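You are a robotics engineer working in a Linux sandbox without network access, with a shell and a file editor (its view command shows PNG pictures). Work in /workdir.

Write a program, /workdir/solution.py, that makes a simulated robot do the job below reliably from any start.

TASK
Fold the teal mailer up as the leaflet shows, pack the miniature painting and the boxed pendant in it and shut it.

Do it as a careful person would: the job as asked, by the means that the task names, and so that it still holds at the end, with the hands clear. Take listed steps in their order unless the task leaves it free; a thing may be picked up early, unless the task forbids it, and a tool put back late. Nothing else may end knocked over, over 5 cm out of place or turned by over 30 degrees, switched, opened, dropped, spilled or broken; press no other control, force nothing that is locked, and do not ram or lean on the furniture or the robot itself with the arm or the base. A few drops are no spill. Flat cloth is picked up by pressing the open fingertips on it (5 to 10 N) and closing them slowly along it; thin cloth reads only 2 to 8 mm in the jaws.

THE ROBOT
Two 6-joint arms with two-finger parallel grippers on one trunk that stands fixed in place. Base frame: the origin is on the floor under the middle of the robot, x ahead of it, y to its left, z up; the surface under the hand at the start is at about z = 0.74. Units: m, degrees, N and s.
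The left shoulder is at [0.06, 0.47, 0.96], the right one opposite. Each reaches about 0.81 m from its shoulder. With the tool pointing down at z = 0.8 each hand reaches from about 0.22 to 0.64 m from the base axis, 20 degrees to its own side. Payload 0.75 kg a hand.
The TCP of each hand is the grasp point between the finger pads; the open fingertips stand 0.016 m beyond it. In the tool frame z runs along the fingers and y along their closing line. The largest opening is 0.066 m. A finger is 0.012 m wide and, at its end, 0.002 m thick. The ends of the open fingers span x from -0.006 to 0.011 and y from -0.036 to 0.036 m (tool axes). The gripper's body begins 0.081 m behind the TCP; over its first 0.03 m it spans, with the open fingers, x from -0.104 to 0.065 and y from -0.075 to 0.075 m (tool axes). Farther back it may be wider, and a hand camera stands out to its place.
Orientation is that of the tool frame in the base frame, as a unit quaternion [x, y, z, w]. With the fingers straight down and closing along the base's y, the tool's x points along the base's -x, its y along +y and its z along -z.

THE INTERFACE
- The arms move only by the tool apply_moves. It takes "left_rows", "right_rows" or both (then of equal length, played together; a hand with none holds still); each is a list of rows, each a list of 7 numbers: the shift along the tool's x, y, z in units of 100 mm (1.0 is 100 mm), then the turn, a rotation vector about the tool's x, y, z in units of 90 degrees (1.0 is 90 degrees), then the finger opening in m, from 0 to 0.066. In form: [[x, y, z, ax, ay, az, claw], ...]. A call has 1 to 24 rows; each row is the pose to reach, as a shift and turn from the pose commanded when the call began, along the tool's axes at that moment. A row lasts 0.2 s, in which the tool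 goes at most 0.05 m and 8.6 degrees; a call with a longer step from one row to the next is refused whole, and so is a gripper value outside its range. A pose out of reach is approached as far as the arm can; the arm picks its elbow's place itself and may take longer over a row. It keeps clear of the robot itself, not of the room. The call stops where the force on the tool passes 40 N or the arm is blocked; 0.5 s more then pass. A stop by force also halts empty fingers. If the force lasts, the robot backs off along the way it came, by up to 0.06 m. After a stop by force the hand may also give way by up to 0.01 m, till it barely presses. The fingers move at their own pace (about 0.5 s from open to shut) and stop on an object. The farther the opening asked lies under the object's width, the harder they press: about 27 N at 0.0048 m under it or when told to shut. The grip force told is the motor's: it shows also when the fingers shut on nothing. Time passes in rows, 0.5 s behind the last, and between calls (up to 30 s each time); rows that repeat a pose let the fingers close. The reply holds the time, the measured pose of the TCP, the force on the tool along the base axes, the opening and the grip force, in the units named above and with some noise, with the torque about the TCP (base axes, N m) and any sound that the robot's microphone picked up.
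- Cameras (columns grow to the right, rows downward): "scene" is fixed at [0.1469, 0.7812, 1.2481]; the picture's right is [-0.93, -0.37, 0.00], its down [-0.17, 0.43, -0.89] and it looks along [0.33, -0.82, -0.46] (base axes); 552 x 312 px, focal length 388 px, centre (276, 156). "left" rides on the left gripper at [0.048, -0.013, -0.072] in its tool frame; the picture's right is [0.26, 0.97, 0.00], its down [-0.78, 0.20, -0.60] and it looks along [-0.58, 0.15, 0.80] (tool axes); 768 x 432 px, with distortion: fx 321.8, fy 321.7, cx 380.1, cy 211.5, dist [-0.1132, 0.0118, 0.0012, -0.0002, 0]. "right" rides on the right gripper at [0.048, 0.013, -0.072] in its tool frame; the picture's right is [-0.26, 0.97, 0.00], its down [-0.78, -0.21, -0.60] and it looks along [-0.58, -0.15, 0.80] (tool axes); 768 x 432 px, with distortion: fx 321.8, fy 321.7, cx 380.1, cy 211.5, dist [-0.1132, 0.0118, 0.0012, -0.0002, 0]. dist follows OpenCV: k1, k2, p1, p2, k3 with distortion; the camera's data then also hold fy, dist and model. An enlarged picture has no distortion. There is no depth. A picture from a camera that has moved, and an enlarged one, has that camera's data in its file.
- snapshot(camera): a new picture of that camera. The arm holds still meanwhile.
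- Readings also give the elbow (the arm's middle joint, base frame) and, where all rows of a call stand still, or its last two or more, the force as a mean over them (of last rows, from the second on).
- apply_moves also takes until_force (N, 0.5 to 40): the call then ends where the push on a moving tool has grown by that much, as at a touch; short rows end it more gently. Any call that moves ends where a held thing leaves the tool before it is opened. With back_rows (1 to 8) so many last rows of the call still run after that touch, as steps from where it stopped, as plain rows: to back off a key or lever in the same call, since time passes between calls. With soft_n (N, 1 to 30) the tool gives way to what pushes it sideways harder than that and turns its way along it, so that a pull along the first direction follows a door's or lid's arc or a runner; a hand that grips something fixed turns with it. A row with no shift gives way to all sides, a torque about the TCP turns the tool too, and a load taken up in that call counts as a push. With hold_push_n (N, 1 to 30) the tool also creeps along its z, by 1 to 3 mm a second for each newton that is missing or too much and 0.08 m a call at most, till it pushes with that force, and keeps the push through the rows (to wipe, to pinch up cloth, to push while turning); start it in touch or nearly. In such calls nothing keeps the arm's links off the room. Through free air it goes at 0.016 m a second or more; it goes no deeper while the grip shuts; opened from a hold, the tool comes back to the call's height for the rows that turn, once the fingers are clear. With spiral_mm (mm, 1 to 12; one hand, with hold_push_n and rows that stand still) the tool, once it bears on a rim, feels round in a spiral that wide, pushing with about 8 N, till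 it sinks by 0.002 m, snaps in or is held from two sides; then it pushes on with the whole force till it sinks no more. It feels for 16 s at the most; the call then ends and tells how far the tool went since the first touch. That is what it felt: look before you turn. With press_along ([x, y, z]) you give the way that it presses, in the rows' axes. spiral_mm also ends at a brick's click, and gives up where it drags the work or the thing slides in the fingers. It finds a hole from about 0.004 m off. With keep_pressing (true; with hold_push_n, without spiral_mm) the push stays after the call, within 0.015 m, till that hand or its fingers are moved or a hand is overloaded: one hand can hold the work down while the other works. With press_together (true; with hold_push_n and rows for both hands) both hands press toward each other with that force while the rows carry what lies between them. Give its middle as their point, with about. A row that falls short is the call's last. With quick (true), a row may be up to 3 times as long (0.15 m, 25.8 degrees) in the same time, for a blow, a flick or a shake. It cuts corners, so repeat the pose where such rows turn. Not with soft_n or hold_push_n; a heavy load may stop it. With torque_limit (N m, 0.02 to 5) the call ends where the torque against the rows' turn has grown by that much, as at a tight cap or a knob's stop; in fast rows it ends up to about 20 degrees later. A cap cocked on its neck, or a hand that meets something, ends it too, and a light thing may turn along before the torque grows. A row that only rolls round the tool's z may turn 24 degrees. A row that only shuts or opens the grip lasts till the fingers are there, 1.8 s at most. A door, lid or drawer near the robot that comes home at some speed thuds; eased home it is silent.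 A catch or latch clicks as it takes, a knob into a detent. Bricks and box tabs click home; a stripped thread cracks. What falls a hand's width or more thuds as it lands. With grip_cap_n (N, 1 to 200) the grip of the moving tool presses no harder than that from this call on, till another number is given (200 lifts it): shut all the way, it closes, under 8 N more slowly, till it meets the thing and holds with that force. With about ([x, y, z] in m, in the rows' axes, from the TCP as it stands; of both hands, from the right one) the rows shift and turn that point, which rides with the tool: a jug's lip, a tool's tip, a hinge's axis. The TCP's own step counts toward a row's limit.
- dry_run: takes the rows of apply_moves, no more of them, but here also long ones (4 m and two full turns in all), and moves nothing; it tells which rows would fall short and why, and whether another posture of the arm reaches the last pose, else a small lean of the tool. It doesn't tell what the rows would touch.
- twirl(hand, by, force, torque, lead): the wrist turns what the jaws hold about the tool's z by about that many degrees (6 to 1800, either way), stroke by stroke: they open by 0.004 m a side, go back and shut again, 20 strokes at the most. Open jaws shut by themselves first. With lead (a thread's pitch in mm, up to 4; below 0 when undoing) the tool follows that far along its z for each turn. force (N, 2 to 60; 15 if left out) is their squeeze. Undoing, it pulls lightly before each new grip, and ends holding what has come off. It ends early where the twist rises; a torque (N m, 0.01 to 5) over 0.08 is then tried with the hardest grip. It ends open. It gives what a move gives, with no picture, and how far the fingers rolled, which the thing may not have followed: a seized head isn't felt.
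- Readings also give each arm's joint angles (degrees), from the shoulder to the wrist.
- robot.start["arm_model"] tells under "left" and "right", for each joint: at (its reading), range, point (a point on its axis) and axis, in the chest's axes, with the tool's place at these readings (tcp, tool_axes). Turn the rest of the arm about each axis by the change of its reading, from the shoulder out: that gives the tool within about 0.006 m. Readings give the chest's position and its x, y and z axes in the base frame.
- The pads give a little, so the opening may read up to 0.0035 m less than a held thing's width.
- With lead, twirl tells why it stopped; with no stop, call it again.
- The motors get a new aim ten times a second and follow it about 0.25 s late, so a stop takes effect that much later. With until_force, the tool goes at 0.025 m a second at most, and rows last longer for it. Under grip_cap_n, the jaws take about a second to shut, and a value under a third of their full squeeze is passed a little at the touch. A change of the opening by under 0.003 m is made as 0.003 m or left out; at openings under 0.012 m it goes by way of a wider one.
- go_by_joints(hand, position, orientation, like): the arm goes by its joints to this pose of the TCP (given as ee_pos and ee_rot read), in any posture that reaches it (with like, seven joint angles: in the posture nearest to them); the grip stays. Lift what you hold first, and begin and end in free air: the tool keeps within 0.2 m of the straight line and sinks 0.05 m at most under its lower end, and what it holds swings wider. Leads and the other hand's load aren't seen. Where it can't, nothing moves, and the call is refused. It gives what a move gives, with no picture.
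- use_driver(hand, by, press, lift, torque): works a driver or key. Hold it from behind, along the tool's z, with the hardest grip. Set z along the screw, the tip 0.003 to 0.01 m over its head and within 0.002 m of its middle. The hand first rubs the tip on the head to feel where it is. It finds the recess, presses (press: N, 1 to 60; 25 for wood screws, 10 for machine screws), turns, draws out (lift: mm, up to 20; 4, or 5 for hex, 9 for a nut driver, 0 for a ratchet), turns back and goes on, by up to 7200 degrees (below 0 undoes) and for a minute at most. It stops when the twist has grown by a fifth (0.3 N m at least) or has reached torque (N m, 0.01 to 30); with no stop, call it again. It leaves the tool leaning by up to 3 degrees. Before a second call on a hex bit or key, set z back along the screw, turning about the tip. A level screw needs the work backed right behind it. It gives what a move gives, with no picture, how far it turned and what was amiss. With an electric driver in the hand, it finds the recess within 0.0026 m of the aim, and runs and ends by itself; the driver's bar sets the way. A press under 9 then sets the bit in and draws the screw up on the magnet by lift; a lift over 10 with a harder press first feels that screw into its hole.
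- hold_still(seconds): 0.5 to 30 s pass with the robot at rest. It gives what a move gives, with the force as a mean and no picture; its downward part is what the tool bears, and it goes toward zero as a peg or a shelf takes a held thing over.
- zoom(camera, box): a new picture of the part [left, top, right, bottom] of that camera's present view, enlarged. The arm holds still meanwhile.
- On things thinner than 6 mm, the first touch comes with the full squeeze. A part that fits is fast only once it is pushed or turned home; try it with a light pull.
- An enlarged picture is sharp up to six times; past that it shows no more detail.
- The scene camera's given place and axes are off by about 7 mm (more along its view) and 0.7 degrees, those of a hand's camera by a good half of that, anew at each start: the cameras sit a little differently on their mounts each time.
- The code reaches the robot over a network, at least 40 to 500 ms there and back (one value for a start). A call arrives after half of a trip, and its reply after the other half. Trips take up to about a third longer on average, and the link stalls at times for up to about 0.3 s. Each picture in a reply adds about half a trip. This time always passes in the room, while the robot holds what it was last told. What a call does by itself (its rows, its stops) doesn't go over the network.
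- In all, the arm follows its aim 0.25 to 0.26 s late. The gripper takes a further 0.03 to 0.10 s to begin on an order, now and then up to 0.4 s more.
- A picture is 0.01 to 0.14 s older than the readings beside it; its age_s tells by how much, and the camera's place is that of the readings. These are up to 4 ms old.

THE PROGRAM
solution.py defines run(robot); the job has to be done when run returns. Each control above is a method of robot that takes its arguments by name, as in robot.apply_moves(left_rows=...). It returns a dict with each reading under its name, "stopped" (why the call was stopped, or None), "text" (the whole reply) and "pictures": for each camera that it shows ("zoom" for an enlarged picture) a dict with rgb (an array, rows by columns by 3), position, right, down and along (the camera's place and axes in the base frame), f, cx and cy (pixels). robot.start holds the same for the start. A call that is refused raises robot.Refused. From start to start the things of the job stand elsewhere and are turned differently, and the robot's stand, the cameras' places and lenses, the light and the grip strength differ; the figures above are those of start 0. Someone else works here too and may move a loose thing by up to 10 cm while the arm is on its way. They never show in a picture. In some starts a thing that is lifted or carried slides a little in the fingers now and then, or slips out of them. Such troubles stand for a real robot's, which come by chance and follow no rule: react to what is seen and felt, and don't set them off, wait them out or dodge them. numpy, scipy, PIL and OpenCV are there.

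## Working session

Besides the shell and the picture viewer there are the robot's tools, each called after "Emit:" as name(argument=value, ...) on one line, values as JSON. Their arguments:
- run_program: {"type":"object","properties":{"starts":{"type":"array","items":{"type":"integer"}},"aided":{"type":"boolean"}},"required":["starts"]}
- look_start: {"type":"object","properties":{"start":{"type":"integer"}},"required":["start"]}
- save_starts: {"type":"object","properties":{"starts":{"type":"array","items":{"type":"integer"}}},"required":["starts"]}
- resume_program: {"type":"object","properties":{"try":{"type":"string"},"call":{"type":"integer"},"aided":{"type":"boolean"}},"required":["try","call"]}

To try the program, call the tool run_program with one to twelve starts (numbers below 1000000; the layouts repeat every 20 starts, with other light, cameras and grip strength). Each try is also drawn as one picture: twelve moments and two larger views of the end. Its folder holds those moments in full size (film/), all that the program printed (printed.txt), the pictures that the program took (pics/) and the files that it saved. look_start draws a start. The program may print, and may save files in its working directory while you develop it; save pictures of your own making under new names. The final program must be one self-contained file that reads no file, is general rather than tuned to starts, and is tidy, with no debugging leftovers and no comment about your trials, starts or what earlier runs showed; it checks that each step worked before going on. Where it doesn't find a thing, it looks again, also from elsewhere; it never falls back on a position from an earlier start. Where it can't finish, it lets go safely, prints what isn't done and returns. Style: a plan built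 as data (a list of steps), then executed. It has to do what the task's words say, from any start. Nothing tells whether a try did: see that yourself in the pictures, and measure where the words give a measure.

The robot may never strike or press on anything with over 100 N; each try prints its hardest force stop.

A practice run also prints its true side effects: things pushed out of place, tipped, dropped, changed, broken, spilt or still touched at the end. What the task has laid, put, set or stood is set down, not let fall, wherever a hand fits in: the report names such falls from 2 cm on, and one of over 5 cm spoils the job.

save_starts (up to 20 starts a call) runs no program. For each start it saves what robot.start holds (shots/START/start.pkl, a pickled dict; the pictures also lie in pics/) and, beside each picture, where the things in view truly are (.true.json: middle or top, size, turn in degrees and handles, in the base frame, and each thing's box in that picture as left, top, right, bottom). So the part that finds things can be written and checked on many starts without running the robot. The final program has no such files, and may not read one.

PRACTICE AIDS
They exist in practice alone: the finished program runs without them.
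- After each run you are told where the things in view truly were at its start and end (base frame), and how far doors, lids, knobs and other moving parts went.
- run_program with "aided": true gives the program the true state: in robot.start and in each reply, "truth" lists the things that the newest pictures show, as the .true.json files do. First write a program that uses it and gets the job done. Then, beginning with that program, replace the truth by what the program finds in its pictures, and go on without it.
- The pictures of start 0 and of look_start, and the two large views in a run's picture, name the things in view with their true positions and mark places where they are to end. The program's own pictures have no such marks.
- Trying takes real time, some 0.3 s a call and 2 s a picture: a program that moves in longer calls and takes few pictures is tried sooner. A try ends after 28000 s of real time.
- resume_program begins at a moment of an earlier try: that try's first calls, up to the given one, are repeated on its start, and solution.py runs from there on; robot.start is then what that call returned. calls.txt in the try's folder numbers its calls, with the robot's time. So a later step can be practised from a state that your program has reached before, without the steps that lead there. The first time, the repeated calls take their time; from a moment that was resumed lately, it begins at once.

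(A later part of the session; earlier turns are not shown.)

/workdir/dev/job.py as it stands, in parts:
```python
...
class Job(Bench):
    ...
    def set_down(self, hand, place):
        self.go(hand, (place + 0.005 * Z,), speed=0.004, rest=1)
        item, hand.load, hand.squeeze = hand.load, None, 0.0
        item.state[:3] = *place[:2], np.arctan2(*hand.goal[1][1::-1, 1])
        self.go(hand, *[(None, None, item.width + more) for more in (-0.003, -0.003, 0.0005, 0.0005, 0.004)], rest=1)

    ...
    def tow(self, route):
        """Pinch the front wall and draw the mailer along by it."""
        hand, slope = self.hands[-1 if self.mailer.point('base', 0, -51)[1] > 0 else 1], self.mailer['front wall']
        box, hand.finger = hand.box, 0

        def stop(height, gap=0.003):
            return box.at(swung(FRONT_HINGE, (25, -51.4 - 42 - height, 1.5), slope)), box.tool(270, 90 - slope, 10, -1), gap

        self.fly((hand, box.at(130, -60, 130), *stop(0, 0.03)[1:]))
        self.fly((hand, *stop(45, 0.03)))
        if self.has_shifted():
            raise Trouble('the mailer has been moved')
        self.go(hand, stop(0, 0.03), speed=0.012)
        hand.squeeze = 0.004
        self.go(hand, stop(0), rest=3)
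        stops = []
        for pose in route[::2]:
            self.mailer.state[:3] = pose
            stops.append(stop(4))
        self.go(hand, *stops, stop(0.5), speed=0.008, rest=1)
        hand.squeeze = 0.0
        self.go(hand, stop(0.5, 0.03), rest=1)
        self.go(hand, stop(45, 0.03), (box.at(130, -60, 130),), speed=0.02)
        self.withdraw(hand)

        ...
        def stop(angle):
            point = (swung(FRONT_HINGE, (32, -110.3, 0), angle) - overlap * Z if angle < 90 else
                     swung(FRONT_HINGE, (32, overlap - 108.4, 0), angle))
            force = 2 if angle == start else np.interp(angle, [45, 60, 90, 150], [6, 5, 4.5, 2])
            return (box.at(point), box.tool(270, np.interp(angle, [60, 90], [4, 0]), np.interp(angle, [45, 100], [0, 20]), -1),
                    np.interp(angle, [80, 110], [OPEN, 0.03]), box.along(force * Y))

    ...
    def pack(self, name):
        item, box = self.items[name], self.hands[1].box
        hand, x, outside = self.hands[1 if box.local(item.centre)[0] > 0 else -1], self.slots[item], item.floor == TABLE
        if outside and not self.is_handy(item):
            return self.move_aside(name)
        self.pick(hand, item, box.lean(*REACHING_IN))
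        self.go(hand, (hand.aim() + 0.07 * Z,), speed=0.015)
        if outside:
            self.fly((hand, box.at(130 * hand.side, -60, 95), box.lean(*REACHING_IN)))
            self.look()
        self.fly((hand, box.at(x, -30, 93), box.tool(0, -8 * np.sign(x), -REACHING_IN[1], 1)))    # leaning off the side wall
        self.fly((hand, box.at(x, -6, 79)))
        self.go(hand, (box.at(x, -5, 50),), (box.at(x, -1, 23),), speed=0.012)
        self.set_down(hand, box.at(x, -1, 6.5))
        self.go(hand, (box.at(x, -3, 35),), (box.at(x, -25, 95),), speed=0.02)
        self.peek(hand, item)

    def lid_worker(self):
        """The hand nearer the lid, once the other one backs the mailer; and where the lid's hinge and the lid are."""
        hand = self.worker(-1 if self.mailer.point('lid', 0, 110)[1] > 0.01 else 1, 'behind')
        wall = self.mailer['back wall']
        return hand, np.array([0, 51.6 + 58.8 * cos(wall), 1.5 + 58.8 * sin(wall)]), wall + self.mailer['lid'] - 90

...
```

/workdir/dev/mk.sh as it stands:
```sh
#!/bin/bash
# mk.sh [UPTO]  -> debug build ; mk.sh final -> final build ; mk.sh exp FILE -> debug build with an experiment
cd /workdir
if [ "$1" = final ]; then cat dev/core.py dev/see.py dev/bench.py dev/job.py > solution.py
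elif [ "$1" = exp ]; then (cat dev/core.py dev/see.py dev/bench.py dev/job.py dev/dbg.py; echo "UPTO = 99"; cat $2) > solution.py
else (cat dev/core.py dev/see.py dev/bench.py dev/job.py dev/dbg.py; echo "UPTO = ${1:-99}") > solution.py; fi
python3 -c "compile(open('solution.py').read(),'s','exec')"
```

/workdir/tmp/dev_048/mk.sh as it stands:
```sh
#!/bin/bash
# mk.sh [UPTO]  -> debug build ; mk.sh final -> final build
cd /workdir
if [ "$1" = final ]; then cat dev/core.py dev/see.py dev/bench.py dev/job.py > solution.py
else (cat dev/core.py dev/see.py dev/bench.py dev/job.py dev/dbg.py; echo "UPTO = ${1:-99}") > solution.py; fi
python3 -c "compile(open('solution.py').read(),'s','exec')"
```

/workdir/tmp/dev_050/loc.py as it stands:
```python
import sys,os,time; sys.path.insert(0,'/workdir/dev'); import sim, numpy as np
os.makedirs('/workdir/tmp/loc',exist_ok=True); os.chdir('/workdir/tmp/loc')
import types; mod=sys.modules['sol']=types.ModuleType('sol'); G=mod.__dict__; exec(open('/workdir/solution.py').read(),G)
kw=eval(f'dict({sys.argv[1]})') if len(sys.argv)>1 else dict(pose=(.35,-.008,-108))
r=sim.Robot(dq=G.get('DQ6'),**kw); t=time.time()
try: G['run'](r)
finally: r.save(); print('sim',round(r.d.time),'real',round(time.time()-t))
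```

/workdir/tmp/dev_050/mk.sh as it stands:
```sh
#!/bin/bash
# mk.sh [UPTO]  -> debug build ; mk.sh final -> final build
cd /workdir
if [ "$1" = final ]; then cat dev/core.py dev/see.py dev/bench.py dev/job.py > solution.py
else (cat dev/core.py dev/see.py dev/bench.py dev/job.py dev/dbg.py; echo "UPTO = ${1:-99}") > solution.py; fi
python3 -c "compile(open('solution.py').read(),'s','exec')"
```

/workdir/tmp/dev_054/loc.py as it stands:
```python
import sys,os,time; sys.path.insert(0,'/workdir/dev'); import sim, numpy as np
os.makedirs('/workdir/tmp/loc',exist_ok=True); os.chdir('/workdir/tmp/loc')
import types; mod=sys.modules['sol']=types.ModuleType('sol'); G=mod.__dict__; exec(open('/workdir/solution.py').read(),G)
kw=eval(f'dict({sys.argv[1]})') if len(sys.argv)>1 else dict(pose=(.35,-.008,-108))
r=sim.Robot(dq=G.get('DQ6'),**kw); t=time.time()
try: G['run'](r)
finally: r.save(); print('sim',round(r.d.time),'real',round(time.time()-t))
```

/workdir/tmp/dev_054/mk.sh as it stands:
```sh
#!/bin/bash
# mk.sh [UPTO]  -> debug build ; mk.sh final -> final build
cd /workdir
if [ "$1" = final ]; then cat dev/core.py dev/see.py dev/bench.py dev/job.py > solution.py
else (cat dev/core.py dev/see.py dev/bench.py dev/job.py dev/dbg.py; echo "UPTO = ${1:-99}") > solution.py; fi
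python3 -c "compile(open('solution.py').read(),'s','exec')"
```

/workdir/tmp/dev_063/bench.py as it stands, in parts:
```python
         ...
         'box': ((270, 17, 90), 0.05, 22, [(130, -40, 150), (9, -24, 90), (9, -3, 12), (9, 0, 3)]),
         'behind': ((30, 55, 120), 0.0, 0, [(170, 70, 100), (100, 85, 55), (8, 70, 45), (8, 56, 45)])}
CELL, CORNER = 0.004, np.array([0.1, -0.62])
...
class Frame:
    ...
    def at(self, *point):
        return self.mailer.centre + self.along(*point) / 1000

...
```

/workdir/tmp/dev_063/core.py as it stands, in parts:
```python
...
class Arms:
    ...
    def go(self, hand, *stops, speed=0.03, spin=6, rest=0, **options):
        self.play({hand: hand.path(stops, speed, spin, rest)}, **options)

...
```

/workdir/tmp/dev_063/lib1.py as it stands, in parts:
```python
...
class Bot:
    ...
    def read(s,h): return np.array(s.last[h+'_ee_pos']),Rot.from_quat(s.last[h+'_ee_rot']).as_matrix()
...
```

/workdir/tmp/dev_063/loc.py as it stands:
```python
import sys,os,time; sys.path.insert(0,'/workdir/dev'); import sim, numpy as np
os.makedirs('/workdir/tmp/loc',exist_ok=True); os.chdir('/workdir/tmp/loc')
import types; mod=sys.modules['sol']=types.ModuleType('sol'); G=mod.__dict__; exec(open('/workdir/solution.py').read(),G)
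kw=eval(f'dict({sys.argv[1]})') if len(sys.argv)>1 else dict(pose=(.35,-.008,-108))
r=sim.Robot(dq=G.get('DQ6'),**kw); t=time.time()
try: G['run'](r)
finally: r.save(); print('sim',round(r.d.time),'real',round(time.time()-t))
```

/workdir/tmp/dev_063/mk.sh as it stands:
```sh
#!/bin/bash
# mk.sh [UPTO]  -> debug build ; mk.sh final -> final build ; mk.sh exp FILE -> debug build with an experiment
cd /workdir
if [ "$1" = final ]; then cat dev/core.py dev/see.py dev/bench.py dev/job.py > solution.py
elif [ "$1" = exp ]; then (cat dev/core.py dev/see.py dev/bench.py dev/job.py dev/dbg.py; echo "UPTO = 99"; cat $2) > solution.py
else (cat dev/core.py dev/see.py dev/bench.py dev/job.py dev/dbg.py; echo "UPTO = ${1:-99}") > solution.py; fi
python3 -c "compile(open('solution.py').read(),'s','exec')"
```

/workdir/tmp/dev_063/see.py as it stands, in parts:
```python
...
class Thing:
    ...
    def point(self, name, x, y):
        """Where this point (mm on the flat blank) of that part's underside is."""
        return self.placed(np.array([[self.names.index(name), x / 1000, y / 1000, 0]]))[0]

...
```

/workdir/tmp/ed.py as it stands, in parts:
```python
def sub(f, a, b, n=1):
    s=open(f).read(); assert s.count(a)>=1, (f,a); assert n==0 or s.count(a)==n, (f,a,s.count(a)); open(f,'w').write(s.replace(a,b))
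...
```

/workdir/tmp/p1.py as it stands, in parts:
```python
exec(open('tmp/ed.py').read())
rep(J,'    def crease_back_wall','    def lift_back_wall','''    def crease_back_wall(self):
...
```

View /workdir/tmp/m.png

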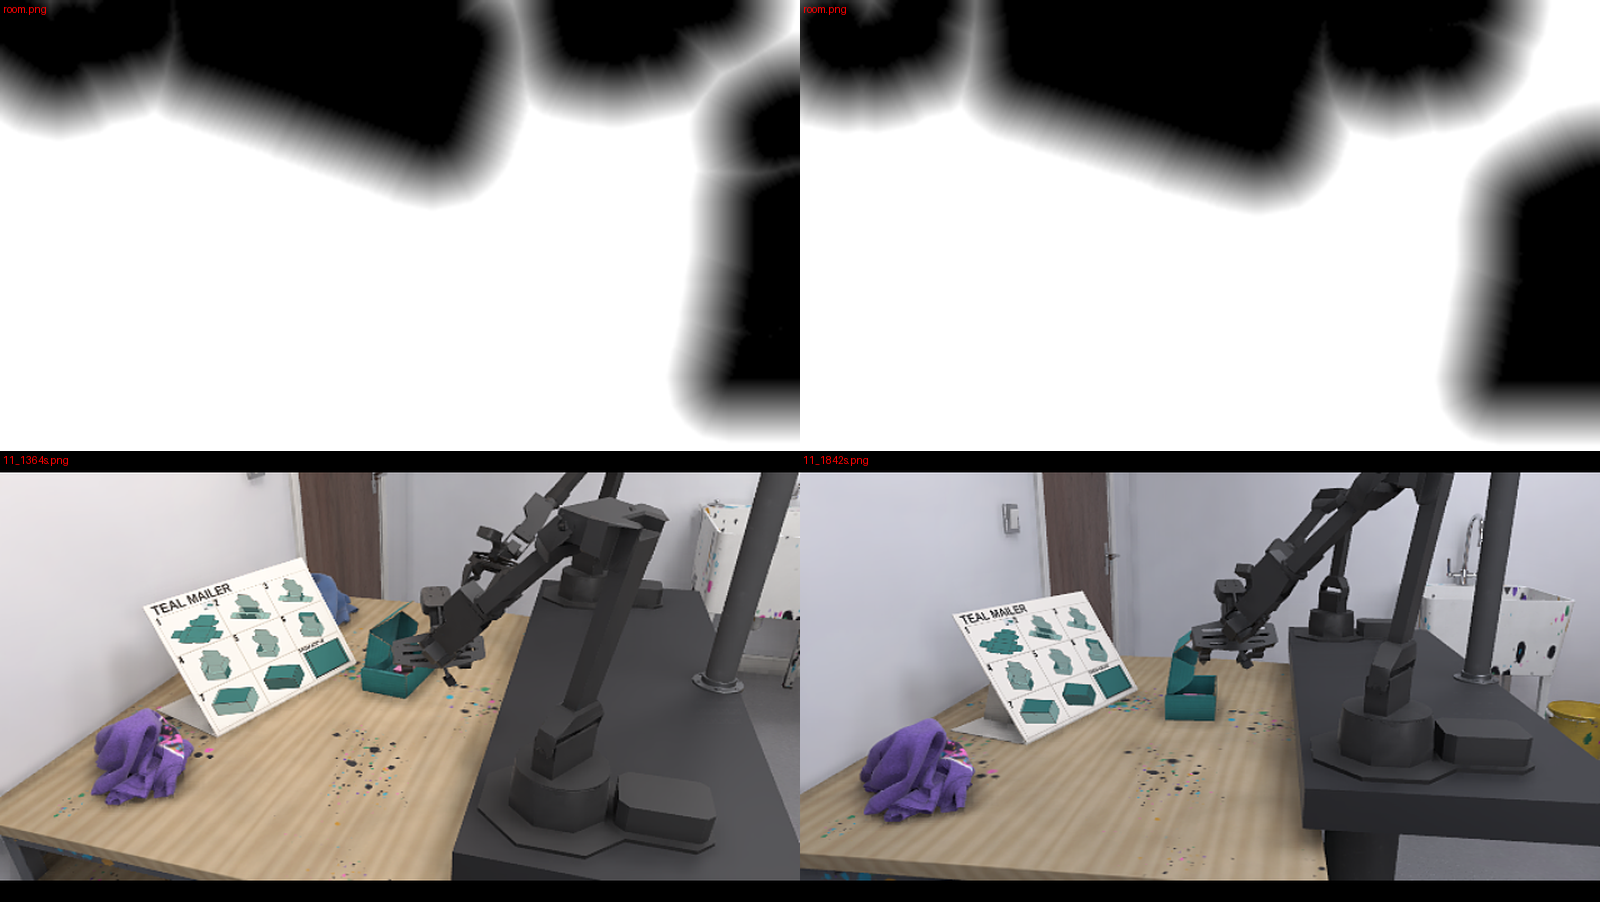

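```bash
cd /workdir && cat > tmp/p2.py <<'E'
exec(open('tmp/ed.py').read())
sub(B,"'behind': ((30, 55, 120)","'behind': ((30, 62, 108)")
sub(J,"self.mailer.point('lid', 0, 110)[1] > 0.01","self.mailer.point('lid', 0, 110)[1] > 0.025")
sub(J,"""(box.at(x, -5, 50),), (box.at(x, -1, 23),), speed=0.012)
        self.set_down(hand, box.at(x, -1, 6.5))
        self.go(hand, (box.at(x, -3, 35),)""","""(box.at(x, -4, 50),), (box.at(x, 2, 23),), speed=0.012)
        self.set_down(hand, box.at(x, 2, 6.5))
        self.go(hand, (box.at(x, -1, 35),)""")
sub(J,"stops.append(stop(4))","stops.append(stop(7))")
sub(J,"*stops, stop(0.5), speed","*stops, stop(2), speed")
sub(J,"stop(0.5, 0.03), rest=1","stop(2, 0.03), rest=1")
E
python3 tmp/p2.py; dev/mk.sh; FROM=29 TO=32 timeout 560 python3 dev/loc.py "pose=(.36,0,-90),items=((.44,.26,-90),(.44,-.26,-90)),angles={$(cat tmp/A.txt)}" 2>&1 | cut -c1-300 | tail -9; grep -E "[mb]\[" tmp/loc/log.txt | cut -c1-120 | head -12; FROM=32 TO=33 timeout 560 python3 dev/loc.py "pose=(.375,0.01,-97),items=((.44,.26,-90),(.44,-.26,-90)),angles={$(cat tmp/A.txt),'tuck flap':45}" 2>&1 | cut -c1-300 | tail -4;  W="'front wall':89,'back wall':90,'left front ear':89,'right front ear':89,'left back ear':89,'right back ear':89,'left outer wall':90,'right outer wall':90,'left wall top':90,'right wall top':90,'left inner wall':89,'right inner wall':89"; for p in ".385,-.018,-99" ; do FROM=26 TO=27 timeout 280 python3 dev/loc.py "pose=($p),angles={$W}" 2>&1 | cut -c1-330 | tail -4; done; awk '/ACT draw/{p=1} p' tmp/loc/log.txt | cut -c1-150 | head -20
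```

```text
     touch [] near [] 
30 pack the miniature painting True x1 [360 -0 -90] bw=90 fw=89 lbe=90 lfe=90 liw=89 llw=95 low=90 lwt=90 rbe=90 rfe=90 riw=89 rlw=95 row=90 rwt=90
     touch ['l:miniature painting'] near ['left rail|left lid wing 11', 'left cam|lid 15', 'left cam|left lid wing 16', 'left cam|tuck flap 19'] 
31 pack the boxed pendant True x1 [360 -0 -90] bw=91 fw=89 lbe=90 lfe=90 liw=89 llw=95 low=90 lwt=90 rbe=90 rfe=90 riw=89 rlw=95 row=90 rwt=90
     touch ['r:boxed pendant'] near ['right rail|right lid wing 10', 'right cam|lid 14', 'right cam|right lid wing 17', 'right cam|tuck flap 17'] 
32 bend the tuck flap True x1 [364 12 -86] bw=92 fw=89 lbe=90 lfe=90 liw=89 llw=95 low=90 lwt=87 l=5 rbe=90 rfe=90 riw=89 rlw=95 row=89 rwt=87 tf=36
     touch ['r:tuck flap', 'l:back wall', 'r:lid'] near ['left d405|left lid wing 11', 'left d405|lid 12', 'right cam|tuck flap 13', 'left rail|tuck flap 16', 'left rail|lid 17'] 
step 32, 105 s, real 8 s; 
sim 105 real 8
  11    22   mv  l [ 35. -30.  93.] e[ 1.   1.1 -2.4] g51 m[-36. -29.  92.] [360 -0 -90] 
  12    23   mv  l [35. -6. 79.] e[ 2.3  2.7 -1.2] g51 m[-37.  -3.  79.] [360 -0 -90] 
  13    24   mv  l [35.  2. 23.] e[-0.6 -0.8 -0.2] g51 m[-34.   1.  24.] [360 -0 -90] 
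  14    25   mv  l [35.  2. 11.] e[-0.8 -0.7  0.8] g51 m[-34.   1.  14.] [360 -0 -90] 
  15    27   mv  l [35.  2. 11.] e[-0.8 -0.6  0.5] g55 m[-35.   1.  10.] [360 -0 -90] 
  28    52   mv  r [ 35. -30.  93.] e[ 1.   1.1 -2.4] g52 b[ 35. -28.  92.] [360 -0 -90] 
  29    53   mv  r [35. -6. 79.] e[ 2.2  2.7 -1.2] g52 b[37. -3. 80.] [360 -0 -90] 
  30    54   mv  r [35.  2. 23.] e[-0.6 -0.8 -0.2] g52 b[34.  2. 25.] [360 -0 -90] 
  31    55   mv  r [35.  2. 11.] e[-0.8 -0.7  0.6] g52 b[34.  2. 14.] [360 -0 -90] 
  32    57   mv  r [35.  2. 11.] e[-0.8 -0.6  0.5] g56 b[34.  2. 10.] [360 -0 -90] 
  48    88   mv  r [  5.  28. 177.] e[-0. -6. -6.] g1 f[ 0.  0. -6.] m[-35.  -3.  10.] b[35. -2. 11.] [373 1 -90 TILT 9]
  49    90   mv  r [  5.  21. 168.] e[ 0.8 -2.8 -6.8] g-0 f[ 0.  0. -6.] m[-42. -12.   9.] b[ 32. -19.   9.] [370 2 -89 
33 shut the lid False x5 [329 25 -93] bw=92 fw=84 lbe=90 lfe=90 liw=89 llw=95 low=90 lwt=87 l=51 rbe=90 rfe=90 riw=89 rlw=95 row=90 rwt=87 tf=71
     touch ['r:tuck flap', 'l:back wall', 'r:lid'] near ['left rail|lid 16', 'left rail|tuck flap 17', 'left rail|left lid wing 20'] {'l q5': 171.7, 'r reach': 0.59}
step 33, 289 s, real 24 s; shut the lid x5 False
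sim 289 real 24
27 draw the mailer to the middle True x1 [357 6 -90] bw=90 fw=89 lbe=90 lfe=90 liw=89 low=90 lwt=90 rbe=90 rfe=90 riw=89 row=90 rwt=90
     touch ['r:front wall'] near [] 
step 27, 35 s, real 2 s; 
sim 35 real 2
   2     6 ACT draw the mailer to the middle
   4    16   mv  r [130. -60. 130.] e[-0.4  0.1  1.5] g30 [385 -18 -99] 
   5    17   mv  r [ 25. -53.  88.] e[-0.1 -0.7 -1.5] g30 [385 -18 -99] 
   6    18   mv  r [ 25. -52.  43.] e[ 0.4 -1.8 -1.4] g30 [385 -18 -99] 
   7    20   mv  r [ 25. -52.  43.] e[ 1.4 -1.5 -3.6] g3 [383 -19 -99] 
   8    23   mv  r [ 25. -52.  45.] e[ 1.4 -3.4 -5. ] g0 [356 4 -90 TILT 12] 
   9    23   mv  r [ 25. -52.  45.] e[ 1.4 -3.4 -5.1] g30 [357 6 -90] 
  10    26   mv  r [130. -60. 130.] e[0.5 1.2 0.6] g30 [357 6 -90] 
  12    35   mv  r [200. -40. 170.] e[ 0.9  0.5 -0.5] g66 [357 6 -90] 
  12    35 STEP 27 draw the mailer to the middle True x1 [357 6 -90] bw=90 fw=89 lbe=90 lfe=90 liw=89 low=90 lwt=90 rbe=90 rfe=90 riw=89 row=90 rwt=90
```

```bash
cd /workdir && dev/mk.sh
```

```text
(no output)
```

Emit:
run_program(starts=[22,30,37,107,145,116,24,33,40,41,46,49], aided=true)

```text
start 22: the program ran to its end; ended at 1794 s after 816 calls; force stops 0; side effects: none; picture: runs/064_start22/film.png
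truly, at the start (base frame, m): teal mailer middle [0.333, 0.111, 0.741], turned -152.0 degrees; miniature painting middle [0.349, 0.415, 0.748], turned -75.0 degrees; teal mailer inside top [0.335, 0.108, 0.743], turned -152.0 degrees; boxed pendant middle [0.291, -0.186, 0.749], turned -80.0 degrees; teal mailer right back ear middle [0.276, -0.009, 0.741], turned to 0.0 degrees (shut 90.0, open 0.0); teal mailer left front ear middle [0.391, 0.232, 0.741], turned to -0.0 degrees (shut 90.0, open 0.0); teal mailer right lid wing middle [0.322, -0.077, 0.741], turned to 0.0 degrees (shut 90.0, open 0.0); teal mailer right outer wall middle [0.229, 0.056, 0.741], turned to -0.0 degrees (shut 90.0, open 0.0); teal mailer back wall middle [0.372, 0.04, 0.741], turned to -0.0 degrees (shut 90.0, open 0.0); teal mailer right wall top middle [0.2, 0.041, 0.741], turned to -0.0 degrees (shut 90.0, open 0.0); teal mailer right inner wall middle [0.172, 0.026, 0.741], turned to -0.0 degrees (shut 90.0, open 0.0); teal mailer lid middle [0.409, -0.03, 0.741], turned to -0.0 degrees (shut 90.0, open 0.0); teal mailer front wall middle [0.296, 0.183, 0.741], turned to 0.0 degrees (shut 90.0, open 0.0); teal mailer left outer wall middle [0.438, 0.167, 0.741], turned to -0.0 degrees (shut 90.0, open 0.0); teal mailer left wall top middle [0.467, 0.182, 0.741], turned to -0.0 degrees (shut 90.0, open 0.0); teal mailer right front ear middle [0.201, 0.131, 0.741], turned to -0.0 degrees (shut 90.0, open 0.0)
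truly, at the end (base frame, m): teal mailer middle [0.355, 0.005, 0.741], turned -89.0 degrees; teal mailer left wall top middle [0.353, 0.09, 0.801], turned to 89.9 degrees (shut 90.0, open 0.0); teal mailer right wall top middle [0.356, -0.08, 0.8], turned to 90.9 degrees (shut 90.0, open 0.0); teal mailer left outer wall middle [0.353, 0.094, 0.771], turned to 89.5 degrees (shut 90.0, open 0.0); teal mailer left inner wall middle [0.353, 0.086, 0.772], turned to 89.4 degrees (shut 90.0, open 0.0); teal mailer left lid wing middle [0.354, 0.08, 0.777], turned to 96.1 degrees (shut 90.0, open 0.0); teal mailer right outer wall middle [0.357, -0.083, 0.771], turned to 89.5 degrees (shut 90.0, open 0.0); teal mailer right inner wall middle [0.356, -0.076, 0.772], turned to 88.4 degrees (shut 90.0, open 0.0); teal mailer right lid wing middle [0.357, -0.07, 0.777], turned to 95.6 degrees (shut 90.0, open 0.0); teal mailer lid middle [0.355, 0.005, 0.798], turned to 91.5 degrees (shut 90.0, open 0.0); teal mailer front wall middle [0.303, 0.004, 0.771], turned to 89.3 degrees (shut 90.0, open 0.0); teal mailer tuck flap middle [0.306, 0.004, 0.77], turned to 88.1 degrees (shut 90.0, open 0.0); teal mailer back wall middle [0.406, 0.006, 0.771], turned to 91.2 degrees (shut 90.0, open 0.0); mailer leaflet middle [0.707, 0.058, 0.873], turned -107.0 degrees
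truly, parts that move: teal mailer right back ear turns from 90 (shut) to 0 (open) degrees: 0 at the start, -9.1 to 155.1 on the way, 89.5 at the end; teal mailer left front ear turns from 90 (shut) to 0 (open) degrees: -0 at the start, -22.5 to 159.4 on the way, 89.4 at the end; teal mailer right lid wing turns from 90 (shut) to 0 (open) degrees: 0 at the start, 0 to 172 on the way, 95.6 at the end; teal mailer right outer wall turns from 90 (shut) to 0 (open) degrees: -0 at the start, -0.1 to 90.5 on the way, 89.5 at the end; teal mailer back wall turns from 90 (shut) to 0 (open) degrees: -0 at the start, -0.1 to 91.3 on the way, 91.2 at the end; teal mailer right wall top turns from 90 (shut) to 0 (open) degrees: -0 at the start, -0 to 98.3 on the way, 90.9 at the end; teal mailer right inner wall turns from 90 (shut) to 0 (open) degrees: -0 at the start, -0.1 to 109.4 on the way, 88.4 at the end; teal mailer lid turns from 90 (shut) to 0 (open) degrees: -0 at the start, -1.9 to 91.5 on the way, 91.5 at the end
step 33, 1792 s, real 2808 s; lay the mailer straight x5 True | draw the mailer to the middle x2 True | fold the right front ear in x4 True

start 30: the program ran to its end; ended at 1320 s after 738 calls; force stops 0; side effects: none; picture: runs/064_start30/film.png
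truly, at the start (base frame, m): teal mailer middle [0.296, -0.008, 0.741], turned -97.0 degrees; miniature painting middle [0.332, 0.334, 0.748], turned -101.0 degrees; teal mailer inside top [0.3, -0.009, 0.743], turned -97.0 degrees; boxed pendant middle [0.293, -0.285, 0.749], turned -85.0 degrees; teal mailer left wall top middle [0.314, 0.142, 0.741], turned to -0.0 degrees (shut 90.0, open 0.0); teal mailer left outer wall middle [0.31, 0.109, 0.741], turned to -0.0 degrees (shut 90.0, open 0.0); teal mailer left inner wall middle [0.317, 0.173, 0.741], turned to -0.0 degrees (shut 90.0, open 0.0); teal mailer left back ear middle [0.387, 0.089, 0.741], turned to 0.0 degrees (shut 90.0, open 0.0); teal mailer left front ear middle [0.229, 0.108, 0.741], turned to -0.0 degrees (shut 90.0, open 0.0); teal mailer right outer wall middle [0.282, -0.125, 0.741], turned to -0.0 degrees (shut 90.0, open 0.0); teal mailer right wall top middle [0.278, -0.158, 0.741], turned to -0.0 degrees (shut 90.0, open 0.0); teal mailer right front ear middle [0.204, -0.105, 0.741], turned to -0.0 degrees (shut 90.0, open 0.0); teal mailer right inner wall middle [0.274, -0.19, 0.741], turned to -0.0 degrees (shut 90.0, open 0.0); teal mailer left lid wing middle [0.467, 0.07, 0.741], turned to 0.0 degrees (shut 90.0, open 0.0); teal mailer back wall middle [0.376, -0.018, 0.741], turned to -0.0 degrees (shut 90.0, open 0.0); teal mailer right back ear middle [0.362, -0.124, 0.741], turned to 0.0 degrees (shut 90.0, open 0.0)
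truly, at the end (base frame, m): teal mailer middle [0.354, -0.001, 0.741], turned -91.0 degrees; teal mailer right wall top middle [0.352, -0.086, 0.8], turned to 91.3 degrees (shut 90.0, open 0.0); teal mailer left wall top middle [0.356, 0.084, 0.801], turned to 90.2 degrees (shut 90.0, open 0.0); teal mailer right outer wall middle [0.351, -0.09, 0.771], turned to 89.5 degrees (shut 90.0, open 0.0); teal mailer left outer wall middle [0.356, 0.087, 0.771], turned to 89.5 degrees (shut 90.0, open 0.0); teal mailer right inner wall middle [0.352, -0.083, 0.772], turned to 88.0 degrees (shut 90.0, open 0.0); teal mailer right lid wing middle [0.353, -0.077, 0.777], turned to 94.4 degrees (shut 90.0, open 0.0); teal mailer left inner wall middle [0.355, 0.08, 0.772], turned to 89.1 degrees (shut 90.0, open 0.0); teal mailer left lid wing middle [0.356, 0.074, 0.777], turned to 94.4 degrees (shut 90.0, open 0.0); teal mailer lid middle [0.354, -0.001, 0.798], turned to 91.5 degrees (shut 90.0, open 0.0); teal mailer front wall middle [0.302, 0.0, 0.771], turned to 89.3 degrees (shut 90.0, open 0.0); teal mailer tuck flap middle [0.305, 0.0, 0.77], turned to 88.1 degrees (shut 90.0, open 0.0); teal mailer back wall middle [0.404, -0.002, 0.771], turned to 91.2 degrees (shut 90.0, open 0.0); mailer leaflet middle [0.719, 0.092, 0.873], turned -109.0 degrees
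truly, parts that move: teal mailer left wall top turns from 90 (shut) to 0 (open) degrees: -0 at the start, -0 to 92.8 on the way, 90.2 at the end; teal mailer left outer wall turns from 90 (shut) to 0 (open) degrees: -0 at the start, -0.1 to 90.8 on the way, 89.5 at the end; teal mailer left inner wall turns from 90 (shut) to 0 (open) degrees: -0 at the start, -0.1 to 109.6 on the way, 89.1 at the end; teal mailer left back ear turns from 90 (shut) to 0 (open) degrees: 0 at the start, -1.8 to 159.7 on the way, 89.5 at the end; teal mailer left front ear turns from 90 (shut) to 0 (open) degrees: -0 at the start, -21.8 to 160.2 on the way, 89.4 at the end; teal mailer right outer wall turns from 90 (shut) to 0 (open) degrees: -0 at the start, -0.1 to 90.5 on the way, 89.5 at the end; teal mailer right wall top turns from 90 (shut) to 0 (open) degrees: -0 at the start, -0 to 98.2 on the way, 91.3 at the end; teal mailer right front ear turns from 90 (shut) to 0 (open) degrees: -0 at the start, -21.8 to 160.3 on the way, 89.4 at the end
step 33, 1320 s, real 2363 s; fold the right front ear in x2 True

start 37: the program ran to its end; ended at 1352 s after 662 calls; force stops 0; side effects: none; picture: runs/064_start37/film.png
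truly, at the start (base frame, m): teal mailer middle [0.462, 0.16, 0.741], turned -57.0 degrees; miniature painting middle [0.513, 0.411, 0.748], turned -79.0 degrees; teal mailer inside top [0.465, 0.162, 0.743], turned -57.0 degrees; boxed pendant middle [0.481, -0.19, 0.749], turned -57.0 degrees; teal mailer left inner wall middle [0.361, 0.313, 0.741], turned to -0.0 degrees (shut 90.0, open 0.0); teal mailer left wall top middle [0.379, 0.286, 0.741], turned to -0.0 degrees (shut 90.0, open 0.0); teal mailer left back ear middle [0.469, 0.294, 0.741], turned to 0.0 degrees (shut 90.0, open 0.0); teal mailer left outer wall middle [0.397, 0.259, 0.741], turned to -0.0 degrees (shut 90.0, open 0.0); teal mailer left lid wing middle [0.541, 0.331, 0.741], turned to 0.0 degrees (shut 90.0, open 0.0); teal mailer left front ear middle [0.336, 0.206, 0.741], turned to -0.0 degrees (shut 90.0, open 0.0); teal mailer right front ear middle [0.454, 0.027, 0.741], turned to -0.0 degrees (shut 90.0, open 0.0); teal mailer front wall middle [0.394, 0.116, 0.741], turned to 0.0 degrees (shut 90.0, open 0.0); teal mailer back wall middle [0.529, 0.205, 0.741], turned to -0.0 degrees (shut 90.0, open 0.0); teal mailer lid middle [0.596, 0.249, 0.741], turned to -0.0 degrees (shut 90.0, open 0.0); teal mailer right outer wall middle [0.526, 0.062, 0.741], turned to -0.0 degrees (shut 90.0, open 0.0); teal mailer tuck flap middle [0.659, 0.29, 0.741], turned to -0.0 degrees (shut 90.0, open 0.0)
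truly, at the end (base frame, m): teal mailer middle [0.353, -0.004, 0.741], turned -88.0 degrees; teal mailer right wall top middle [0.356, -0.089, 0.8], turned to 90.6 degrees (shut 90.0, open 0.0); teal mailer left wall top middle [0.351, 0.081, 0.801], turned to 89.7 degrees (shut 90.0, open 0.0); teal mailer right outer wall middle [0.356, -0.092, 0.771], turned to 89.5 degrees (shut 90.0, open 0.0); teal mailer right inner wall middle [0.356, -0.085, 0.772], turned to 88.7 degrees (shut 90.0, open 0.0); teal mailer right lid wing middle [0.357, -0.079, 0.777], turned to 94.9 degrees (shut 90.0, open 0.0); teal mailer left outer wall middle [0.351, 0.085, 0.771], turned to 89.5 degrees (shut 90.0, open 0.0); teal mailer left inner wall middle [0.351, 0.078, 0.772], turned to 89.6 degrees (shut 90.0, open 0.0); teal mailer left lid wing middle [0.353, 0.071, 0.777], turned to 94.9 degrees (shut 90.0, open 0.0); teal mailer lid middle [0.354, -0.004, 0.798], turned to 91.4 degrees (shut 90.0, open 0.0); teal mailer front wall middle [0.302, -0.005, 0.771], turned to 89.3 degrees (shut 90.0, open 0.0); teal mailer tuck flap middle [0.305, -0.005, 0.77], turned to 88.1 degrees (shut 90.0, open 0.0); teal mailer back wall middle [0.404, -0.002, 0.771], turned to 91.1 degrees (shut 90.0, open 0.0)
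truly, parts that move: teal mailer left inner wall turns from 90 (shut) to 0 (open) degrees: -0 at the start, -0.1 to 109.1 on the way, 89.6 at the end; teal mailer left wall top turns from 90 (shut) to 0 (open) degrees: -0 at the start, -0 to 91.4 on the way, 89.7 at the end; teal mailer left back ear turns from 90 (shut) to 0 (open) degrees: 0 at the start, -10.2 to 157 on the way, 89.5 at the end; teal mailer left outer wall turns from 90 (shut) to 0 (open) degrees: -0 at the start, -0.1 to 90.7 on the way, 89.5 at the end; teal mailer left lid wing turns from 90 (shut) to 0 (open) degrees: 0 at the start, 0 to 172 on the way, 94.9 at the end; teal mailer left front ear turns from 90 (shut) to 0 (open) degrees: -0 at the start, -23 to 160.4 on the way, 89.4 at the end; teal mailer right front ear turns from 90 (shut) to 0 (open) degrees: -0 at the start, -23 to 157.8 on the way, 89.4 at the end; teal mailer front wall turns from 90 (shut) to 0 (open) degrees: 0 at the start, -0.7 to 144.7 on the way, 89.3 at the end
step 33, 1350 s, real 2318 s;

start 107: the program ran to its end; ended at 1134 s after 631 calls; force stops 0; side effects: none; picture: runs/064_start107/film.png
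truly, at the start (base frame, m): teal mailer middle [0.408, 0.014, 0.741], turned -128.0 degrees; miniature painting middle [0.395, 0.228, 0.748], turned -114.0 degrees; teal mailer inside top [0.412, 0.012, 0.743], turned -128.0 degrees; boxed pendant middle [0.431, -0.381, 0.749], turned -100.0 degrees; teal mailer left front ear middle [0.412, 0.148, 0.741], turned to -0.0 degrees (shut 90.0, open 0.0); teal mailer front wall middle [0.345, 0.064, 0.741], turned to 0.0 degrees (shut 90.0, open 0.0); teal mailer left outer wall middle [0.481, 0.107, 0.741], turned to -0.0 degrees (shut 90.0, open 0.0); teal mailer left wall top middle [0.501, 0.133, 0.741], turned to -0.0 degrees (shut 90.0, open 0.0); teal mailer right back ear middle [0.405, -0.119, 0.741], turned to 0.0 degrees (shut 90.0, open 0.0); teal mailer right inner wall middle [0.296, -0.13, 0.741], turned to -0.0 degrees (shut 90.0, open 0.0); teal mailer right wall top middle [0.316, -0.105, 0.741], turned to -0.0 degrees (shut 90.0, open 0.0); teal mailer left inner wall middle [0.521, 0.158, 0.741], turned to -0.0 degrees (shut 90.0, open 0.0); teal mailer right lid wing middle [0.475, -0.162, 0.741], turned to 0.0 degrees (shut 90.0, open 0.0); teal mailer right outer wall middle [0.336, -0.079, 0.741], turned to -0.0 degrees (shut 90.0, open 0.0); teal mailer left back ear middle [0.537, 0.05, 0.741], turned to 0.0 degrees (shut 90.0, open 0.0); teal mailer back wall middle [0.472, -0.036, 0.741], turned to -0.0 degrees (shut 90.0, open 0.0)
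truly, at the end (base frame, m): teal mailer middle [0.368, -0.002, 0.741], turned -92.0 degrees; teal mailer right wall top middle [0.365, -0.087, 0.8], turned to 90.8 degrees (shut 90.0, open 0.0); teal mailer left wall top middle [0.37, 0.084, 0.801], turned to 90.2 degrees (shut 90.0, open 0.0); teal mailer left front ear middle [0.341, 0.084, 0.77], turned to 89.4 degrees (shut 90.0, open 0.0); teal mailer right outer wall middle [0.365, -0.09, 0.771], turned to 89.5 degrees (shut 90.0, open 0.0); teal mailer left outer wall middle [0.37, 0.087, 0.771], turned to 89.5 degrees (shut 90.0, open 0.0); teal mailer right inner wall middle [0.365, -0.083, 0.772], turned to 88.5 degrees (shut 90.0, open 0.0); teal mailer right lid wing middle [0.366, -0.077, 0.777], turned to 94.7 degrees (shut 90.0, open 0.0); teal mailer left inner wall middle [0.37, 0.08, 0.772], turned to 89.1 degrees (shut 90.0, open 0.0); teal mailer left lid wing middle [0.371, 0.074, 0.777], turned to 94.8 degrees (shut 90.0, open 0.0); teal mailer lid middle [0.368, -0.002, 0.798], turned to 91.2 degrees (shut 90.0, open 0.0); teal mailer front wall middle [0.316, 0.0, 0.771], turned to 89.3 degrees (shut 90.0, open 0.0); teal mailer tuck flap middle [0.319, 0.0, 0.77], turned to 88.3 degrees (shut 90.0, open 0.0); teal mailer back wall middle [0.418, -0.003, 0.771], turned to 91.2 degrees (shut 90.0, open 0.0)
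truly, parts that move: teal mailer left front ear turns from 90 (shut) to 0 (open) degrees: -0 at the start, -20 to 161.1 on the way, 89.4 at the end; teal mailer front wall turns from 90 (shut) to 0 (open) degrees: 0 at the start, 0 to 143.6 on the way, 89.3 at the end; teal mailer left outer wall turns from 90 (shut) to 0 (open) degrees: -0 at the start, -0.1 to 90.8 on the way, 89.5 at the end; teal mailer left wall top turns from 90 (shut) to 0 (open) degrees: -0 at the start, -0 to 92.4 on the way, 90.2 at the end; teal mailer right back ear turns from 90 (shut) to 0 (open) degrees: 0 at the start, -4.2 to 155.5 on the way, 89.5 at the end; teal mailer right inner wall turns from 90 (shut) to 0 (open) degrees: -0 at the start, -0.1 to 111.3 on the way, 88.5 at the end; teal mailer right wall top turns from 90 (shut) to 0 (open) degrees: -0 at the start, -0 to 98.3 on the way, 90.8 at the end; teal mailer left inner wall turns from 90 (shut) to 0 (open) degrees: -0 at the start, -0 to 109.5 on the way, 89.1 at the end
step 33, 1134 s, real 2033 s;

start 145: the program ran to its end; ended at 1483 s after 687 calls; force stops 0; side effects: none; picture: runs/064_start145/film.png
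truly, at the start (base frame, m): teal mailer middle [0.317, -0.062, 0.741], turned -113.0 degrees; miniature painting middle [0.298, 0.199, 0.748], turned -126.0 degrees; teal mailer inside top [0.321, -0.064, 0.743], turned -113.0 degrees; boxed pendant middle [0.282, -0.429, 0.749], turned -66.0 degrees; teal mailer right lid wing middle [0.426, -0.216, 0.741], turned to 0.0 degrees (shut 90.0, open 0.0); teal mailer left wall top middle [0.377, 0.076, 0.741], turned to -0.0 degrees (shut 90.0, open 0.0); teal mailer left outer wall middle [0.364, 0.046, 0.741], turned to -0.0 degrees (shut 90.0, open 0.0); teal mailer left front ear middle [0.286, 0.068, 0.741], turned to -0.0 degrees (shut 90.0, open 0.0); teal mailer left inner wall middle [0.389, 0.106, 0.741], turned to -0.0 degrees (shut 90.0, open 0.0); teal mailer right back ear middle [0.348, -0.192, 0.741], turned to 0.0 degrees (shut 90.0, open 0.0); teal mailer left back ear middle [0.433, 0.005, 0.741], turned to 0.0 degrees (shut 90.0, open 0.0); teal mailer right inner wall middle [0.245, -0.23, 0.741], turned to -0.0 degrees (shut 90.0, open 0.0); teal mailer right wall top middle [0.257, -0.201, 0.741], turned to -0.0 degrees (shut 90.0, open 0.0); teal mailer front wall middle [0.243, -0.03, 0.741], turned to 0.0 degrees (shut 90.0, open 0.0); teal mailer right outer wall middle [0.27, -0.171, 0.741], turned to -0.0 degrees (shut 90.0, open 0.0); teal mailer back wall middle [0.391, -0.094, 0.741], turned to -0.0 degrees (shut 90.0, open 0.0)
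truly, at the end (base frame, m): teal mailer left wall top middle [0.311, 0.092, 0.801], turned to 89.8 degrees (shut 90.0, open 0.0); teal mailer right wall top middle [0.302, -0.078, 0.8], turned to 90.5 degrees (shut 90.0, open 0.0); teal mailer left outer wall middle [0.311, 0.095, 0.771], turned to 89.5 degrees (shut 90.0, open 0.0); teal mailer left inner wall middle [0.31, 0.088, 0.772], turned to 89.5 degrees (shut 90.0, open 0.0); teal mailer left lid wing middle [0.311, 0.081, 0.777], turned to 96.1 degrees (shut 90.0, open 0.0); teal mailer left front ear middle [0.281, 0.093, 0.77], turned to 89.4 degrees (shut 90.0, open 0.0); teal mailer right outer wall middle [0.302, -0.082, 0.771], turned to 89.5 degrees (shut 90.0, open 0.0); teal mailer right inner wall middle [0.302, -0.074, 0.772], turned to 88.8 degrees (shut 90.0, open 0.0); teal mailer right lid wing middle [0.303, -0.068, 0.777], turned to 95.6 degrees (shut 90.0, open 0.0); teal mailer lid middle [0.307, 0.007, 0.798], turned to 91.5 degrees (shut 90.0, open 0.0); teal mailer tuck flap middle [0.257, 0.009, 0.77], turned to 88.1 degrees (shut 90.0, open 0.0); teal mailer front wall middle [0.254, 0.01, 0.771], turned to 89.3 degrees (shut 90.0, open 0.0); teal mailer back wall middle [0.357, 0.004, 0.771], turned to 91.2 degrees (shut 90.0, open 0.0); mailer leaflet middle [0.733, -0.085, 0.873], turned -79.0 degrees
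truly, parts that move: teal mailer right lid wing turns from 90 (shut) to 0 (open) degrees: 0 at the start, -0.2 to 172 on the way, 95.6 at the end; teal mailer left wall top turns from 90 (shut) to 0 (open) degrees: -0 at the start, -0 to 93.6 on the way, 89.8 at the end; teal mailer left outer wall turns from 90 (shut) to 0 (open) degrees: -0 at the start, -0.1 to 90.7 on the way, 89.5 at the end; teal mailer left front ear turns from 90 (shut) to 0 (open) degrees: -0 at the start, -23.9 to 156.4 on the way, 89.4 at the end; teal mailer left inner wall turns from 90 (shut) to 0 (open) degrees: -0 at the start, -0.1 to 109.9 on the way, 89.5 at the end; teal mailer right back ear turns from 90 (shut) to 0 (open) degrees: 0 at the start, -9 to 158.9 on the way, 89.5 at the end; teal mailer left back ear turns from 90 (shut) to 0 (open) degrees: 0 at the start, -9 to 161 on the way, 89.5 at the end; teal mailer right inner wall turns from 90 (shut) to 0 (open) degrees: -0 at the start, -0.1 to 108.8 on the way, 88.8 at the end
step 33, 1480 s, real 2434 s; shut the lid: the right hand is held up | shut the lid x2 True

start 116: the program ran to its end; ended at 1322 s after 717 calls; force stops 0; side effects: none; picture: runs/064_start116/film.png
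truly, at the start (base frame, m): teal mailer middle [0.339, -0.044, 0.741], turned -128.0 degrees; miniature painting middle [0.355, 0.323, 0.748], turned -122.0 degrees; teal mailer inside top [0.342, -0.046, 0.743], turned -128.0 degrees; boxed pendant middle [0.34, -0.306, 0.749], turned -120.0 degrees; teal mailer right lid wing middle [0.405, -0.22, 0.741], turned to 0.0 degrees (shut 90.0, open 0.0); teal mailer tuck flap middle [0.525, -0.189, 0.741], turned to -0.0 degrees (shut 90.0, open 0.0); teal mailer left front ear middle [0.343, 0.09, 0.741], turned to -0.0 degrees (shut 90.0, open 0.0); teal mailer lid middle [0.466, -0.143, 0.741], turned to -0.0 degrees (shut 90.0, open 0.0); teal mailer right back ear middle [0.336, -0.178, 0.741], turned to 0.0 degrees (shut 90.0, open 0.0); teal mailer left outer wall middle [0.412, 0.049, 0.741], turned to -0.0 degrees (shut 90.0, open 0.0); teal mailer left wall top middle [0.432, 0.075, 0.741], turned to -0.0 degrees (shut 90.0, open 0.0); teal mailer left inner wall middle [0.452, 0.1, 0.741], turned to -0.0 degrees (shut 90.0, open 0.0); teal mailer back wall middle [0.403, -0.094, 0.741], turned to -0.0 degrees (shut 90.0, open 0.0); teal mailer front wall middle [0.276, 0.006, 0.741], turned to 0.0 degrees (shut 90.0, open 0.0); teal mailer right outer wall middle [0.267, -0.137, 0.741], turned to -0.0 degrees (shut 90.0, open 0.0); teal mailer left lid wing middle [0.527, -0.065, 0.741], turned to 0.0 degrees (shut 90.0, open 0.0)
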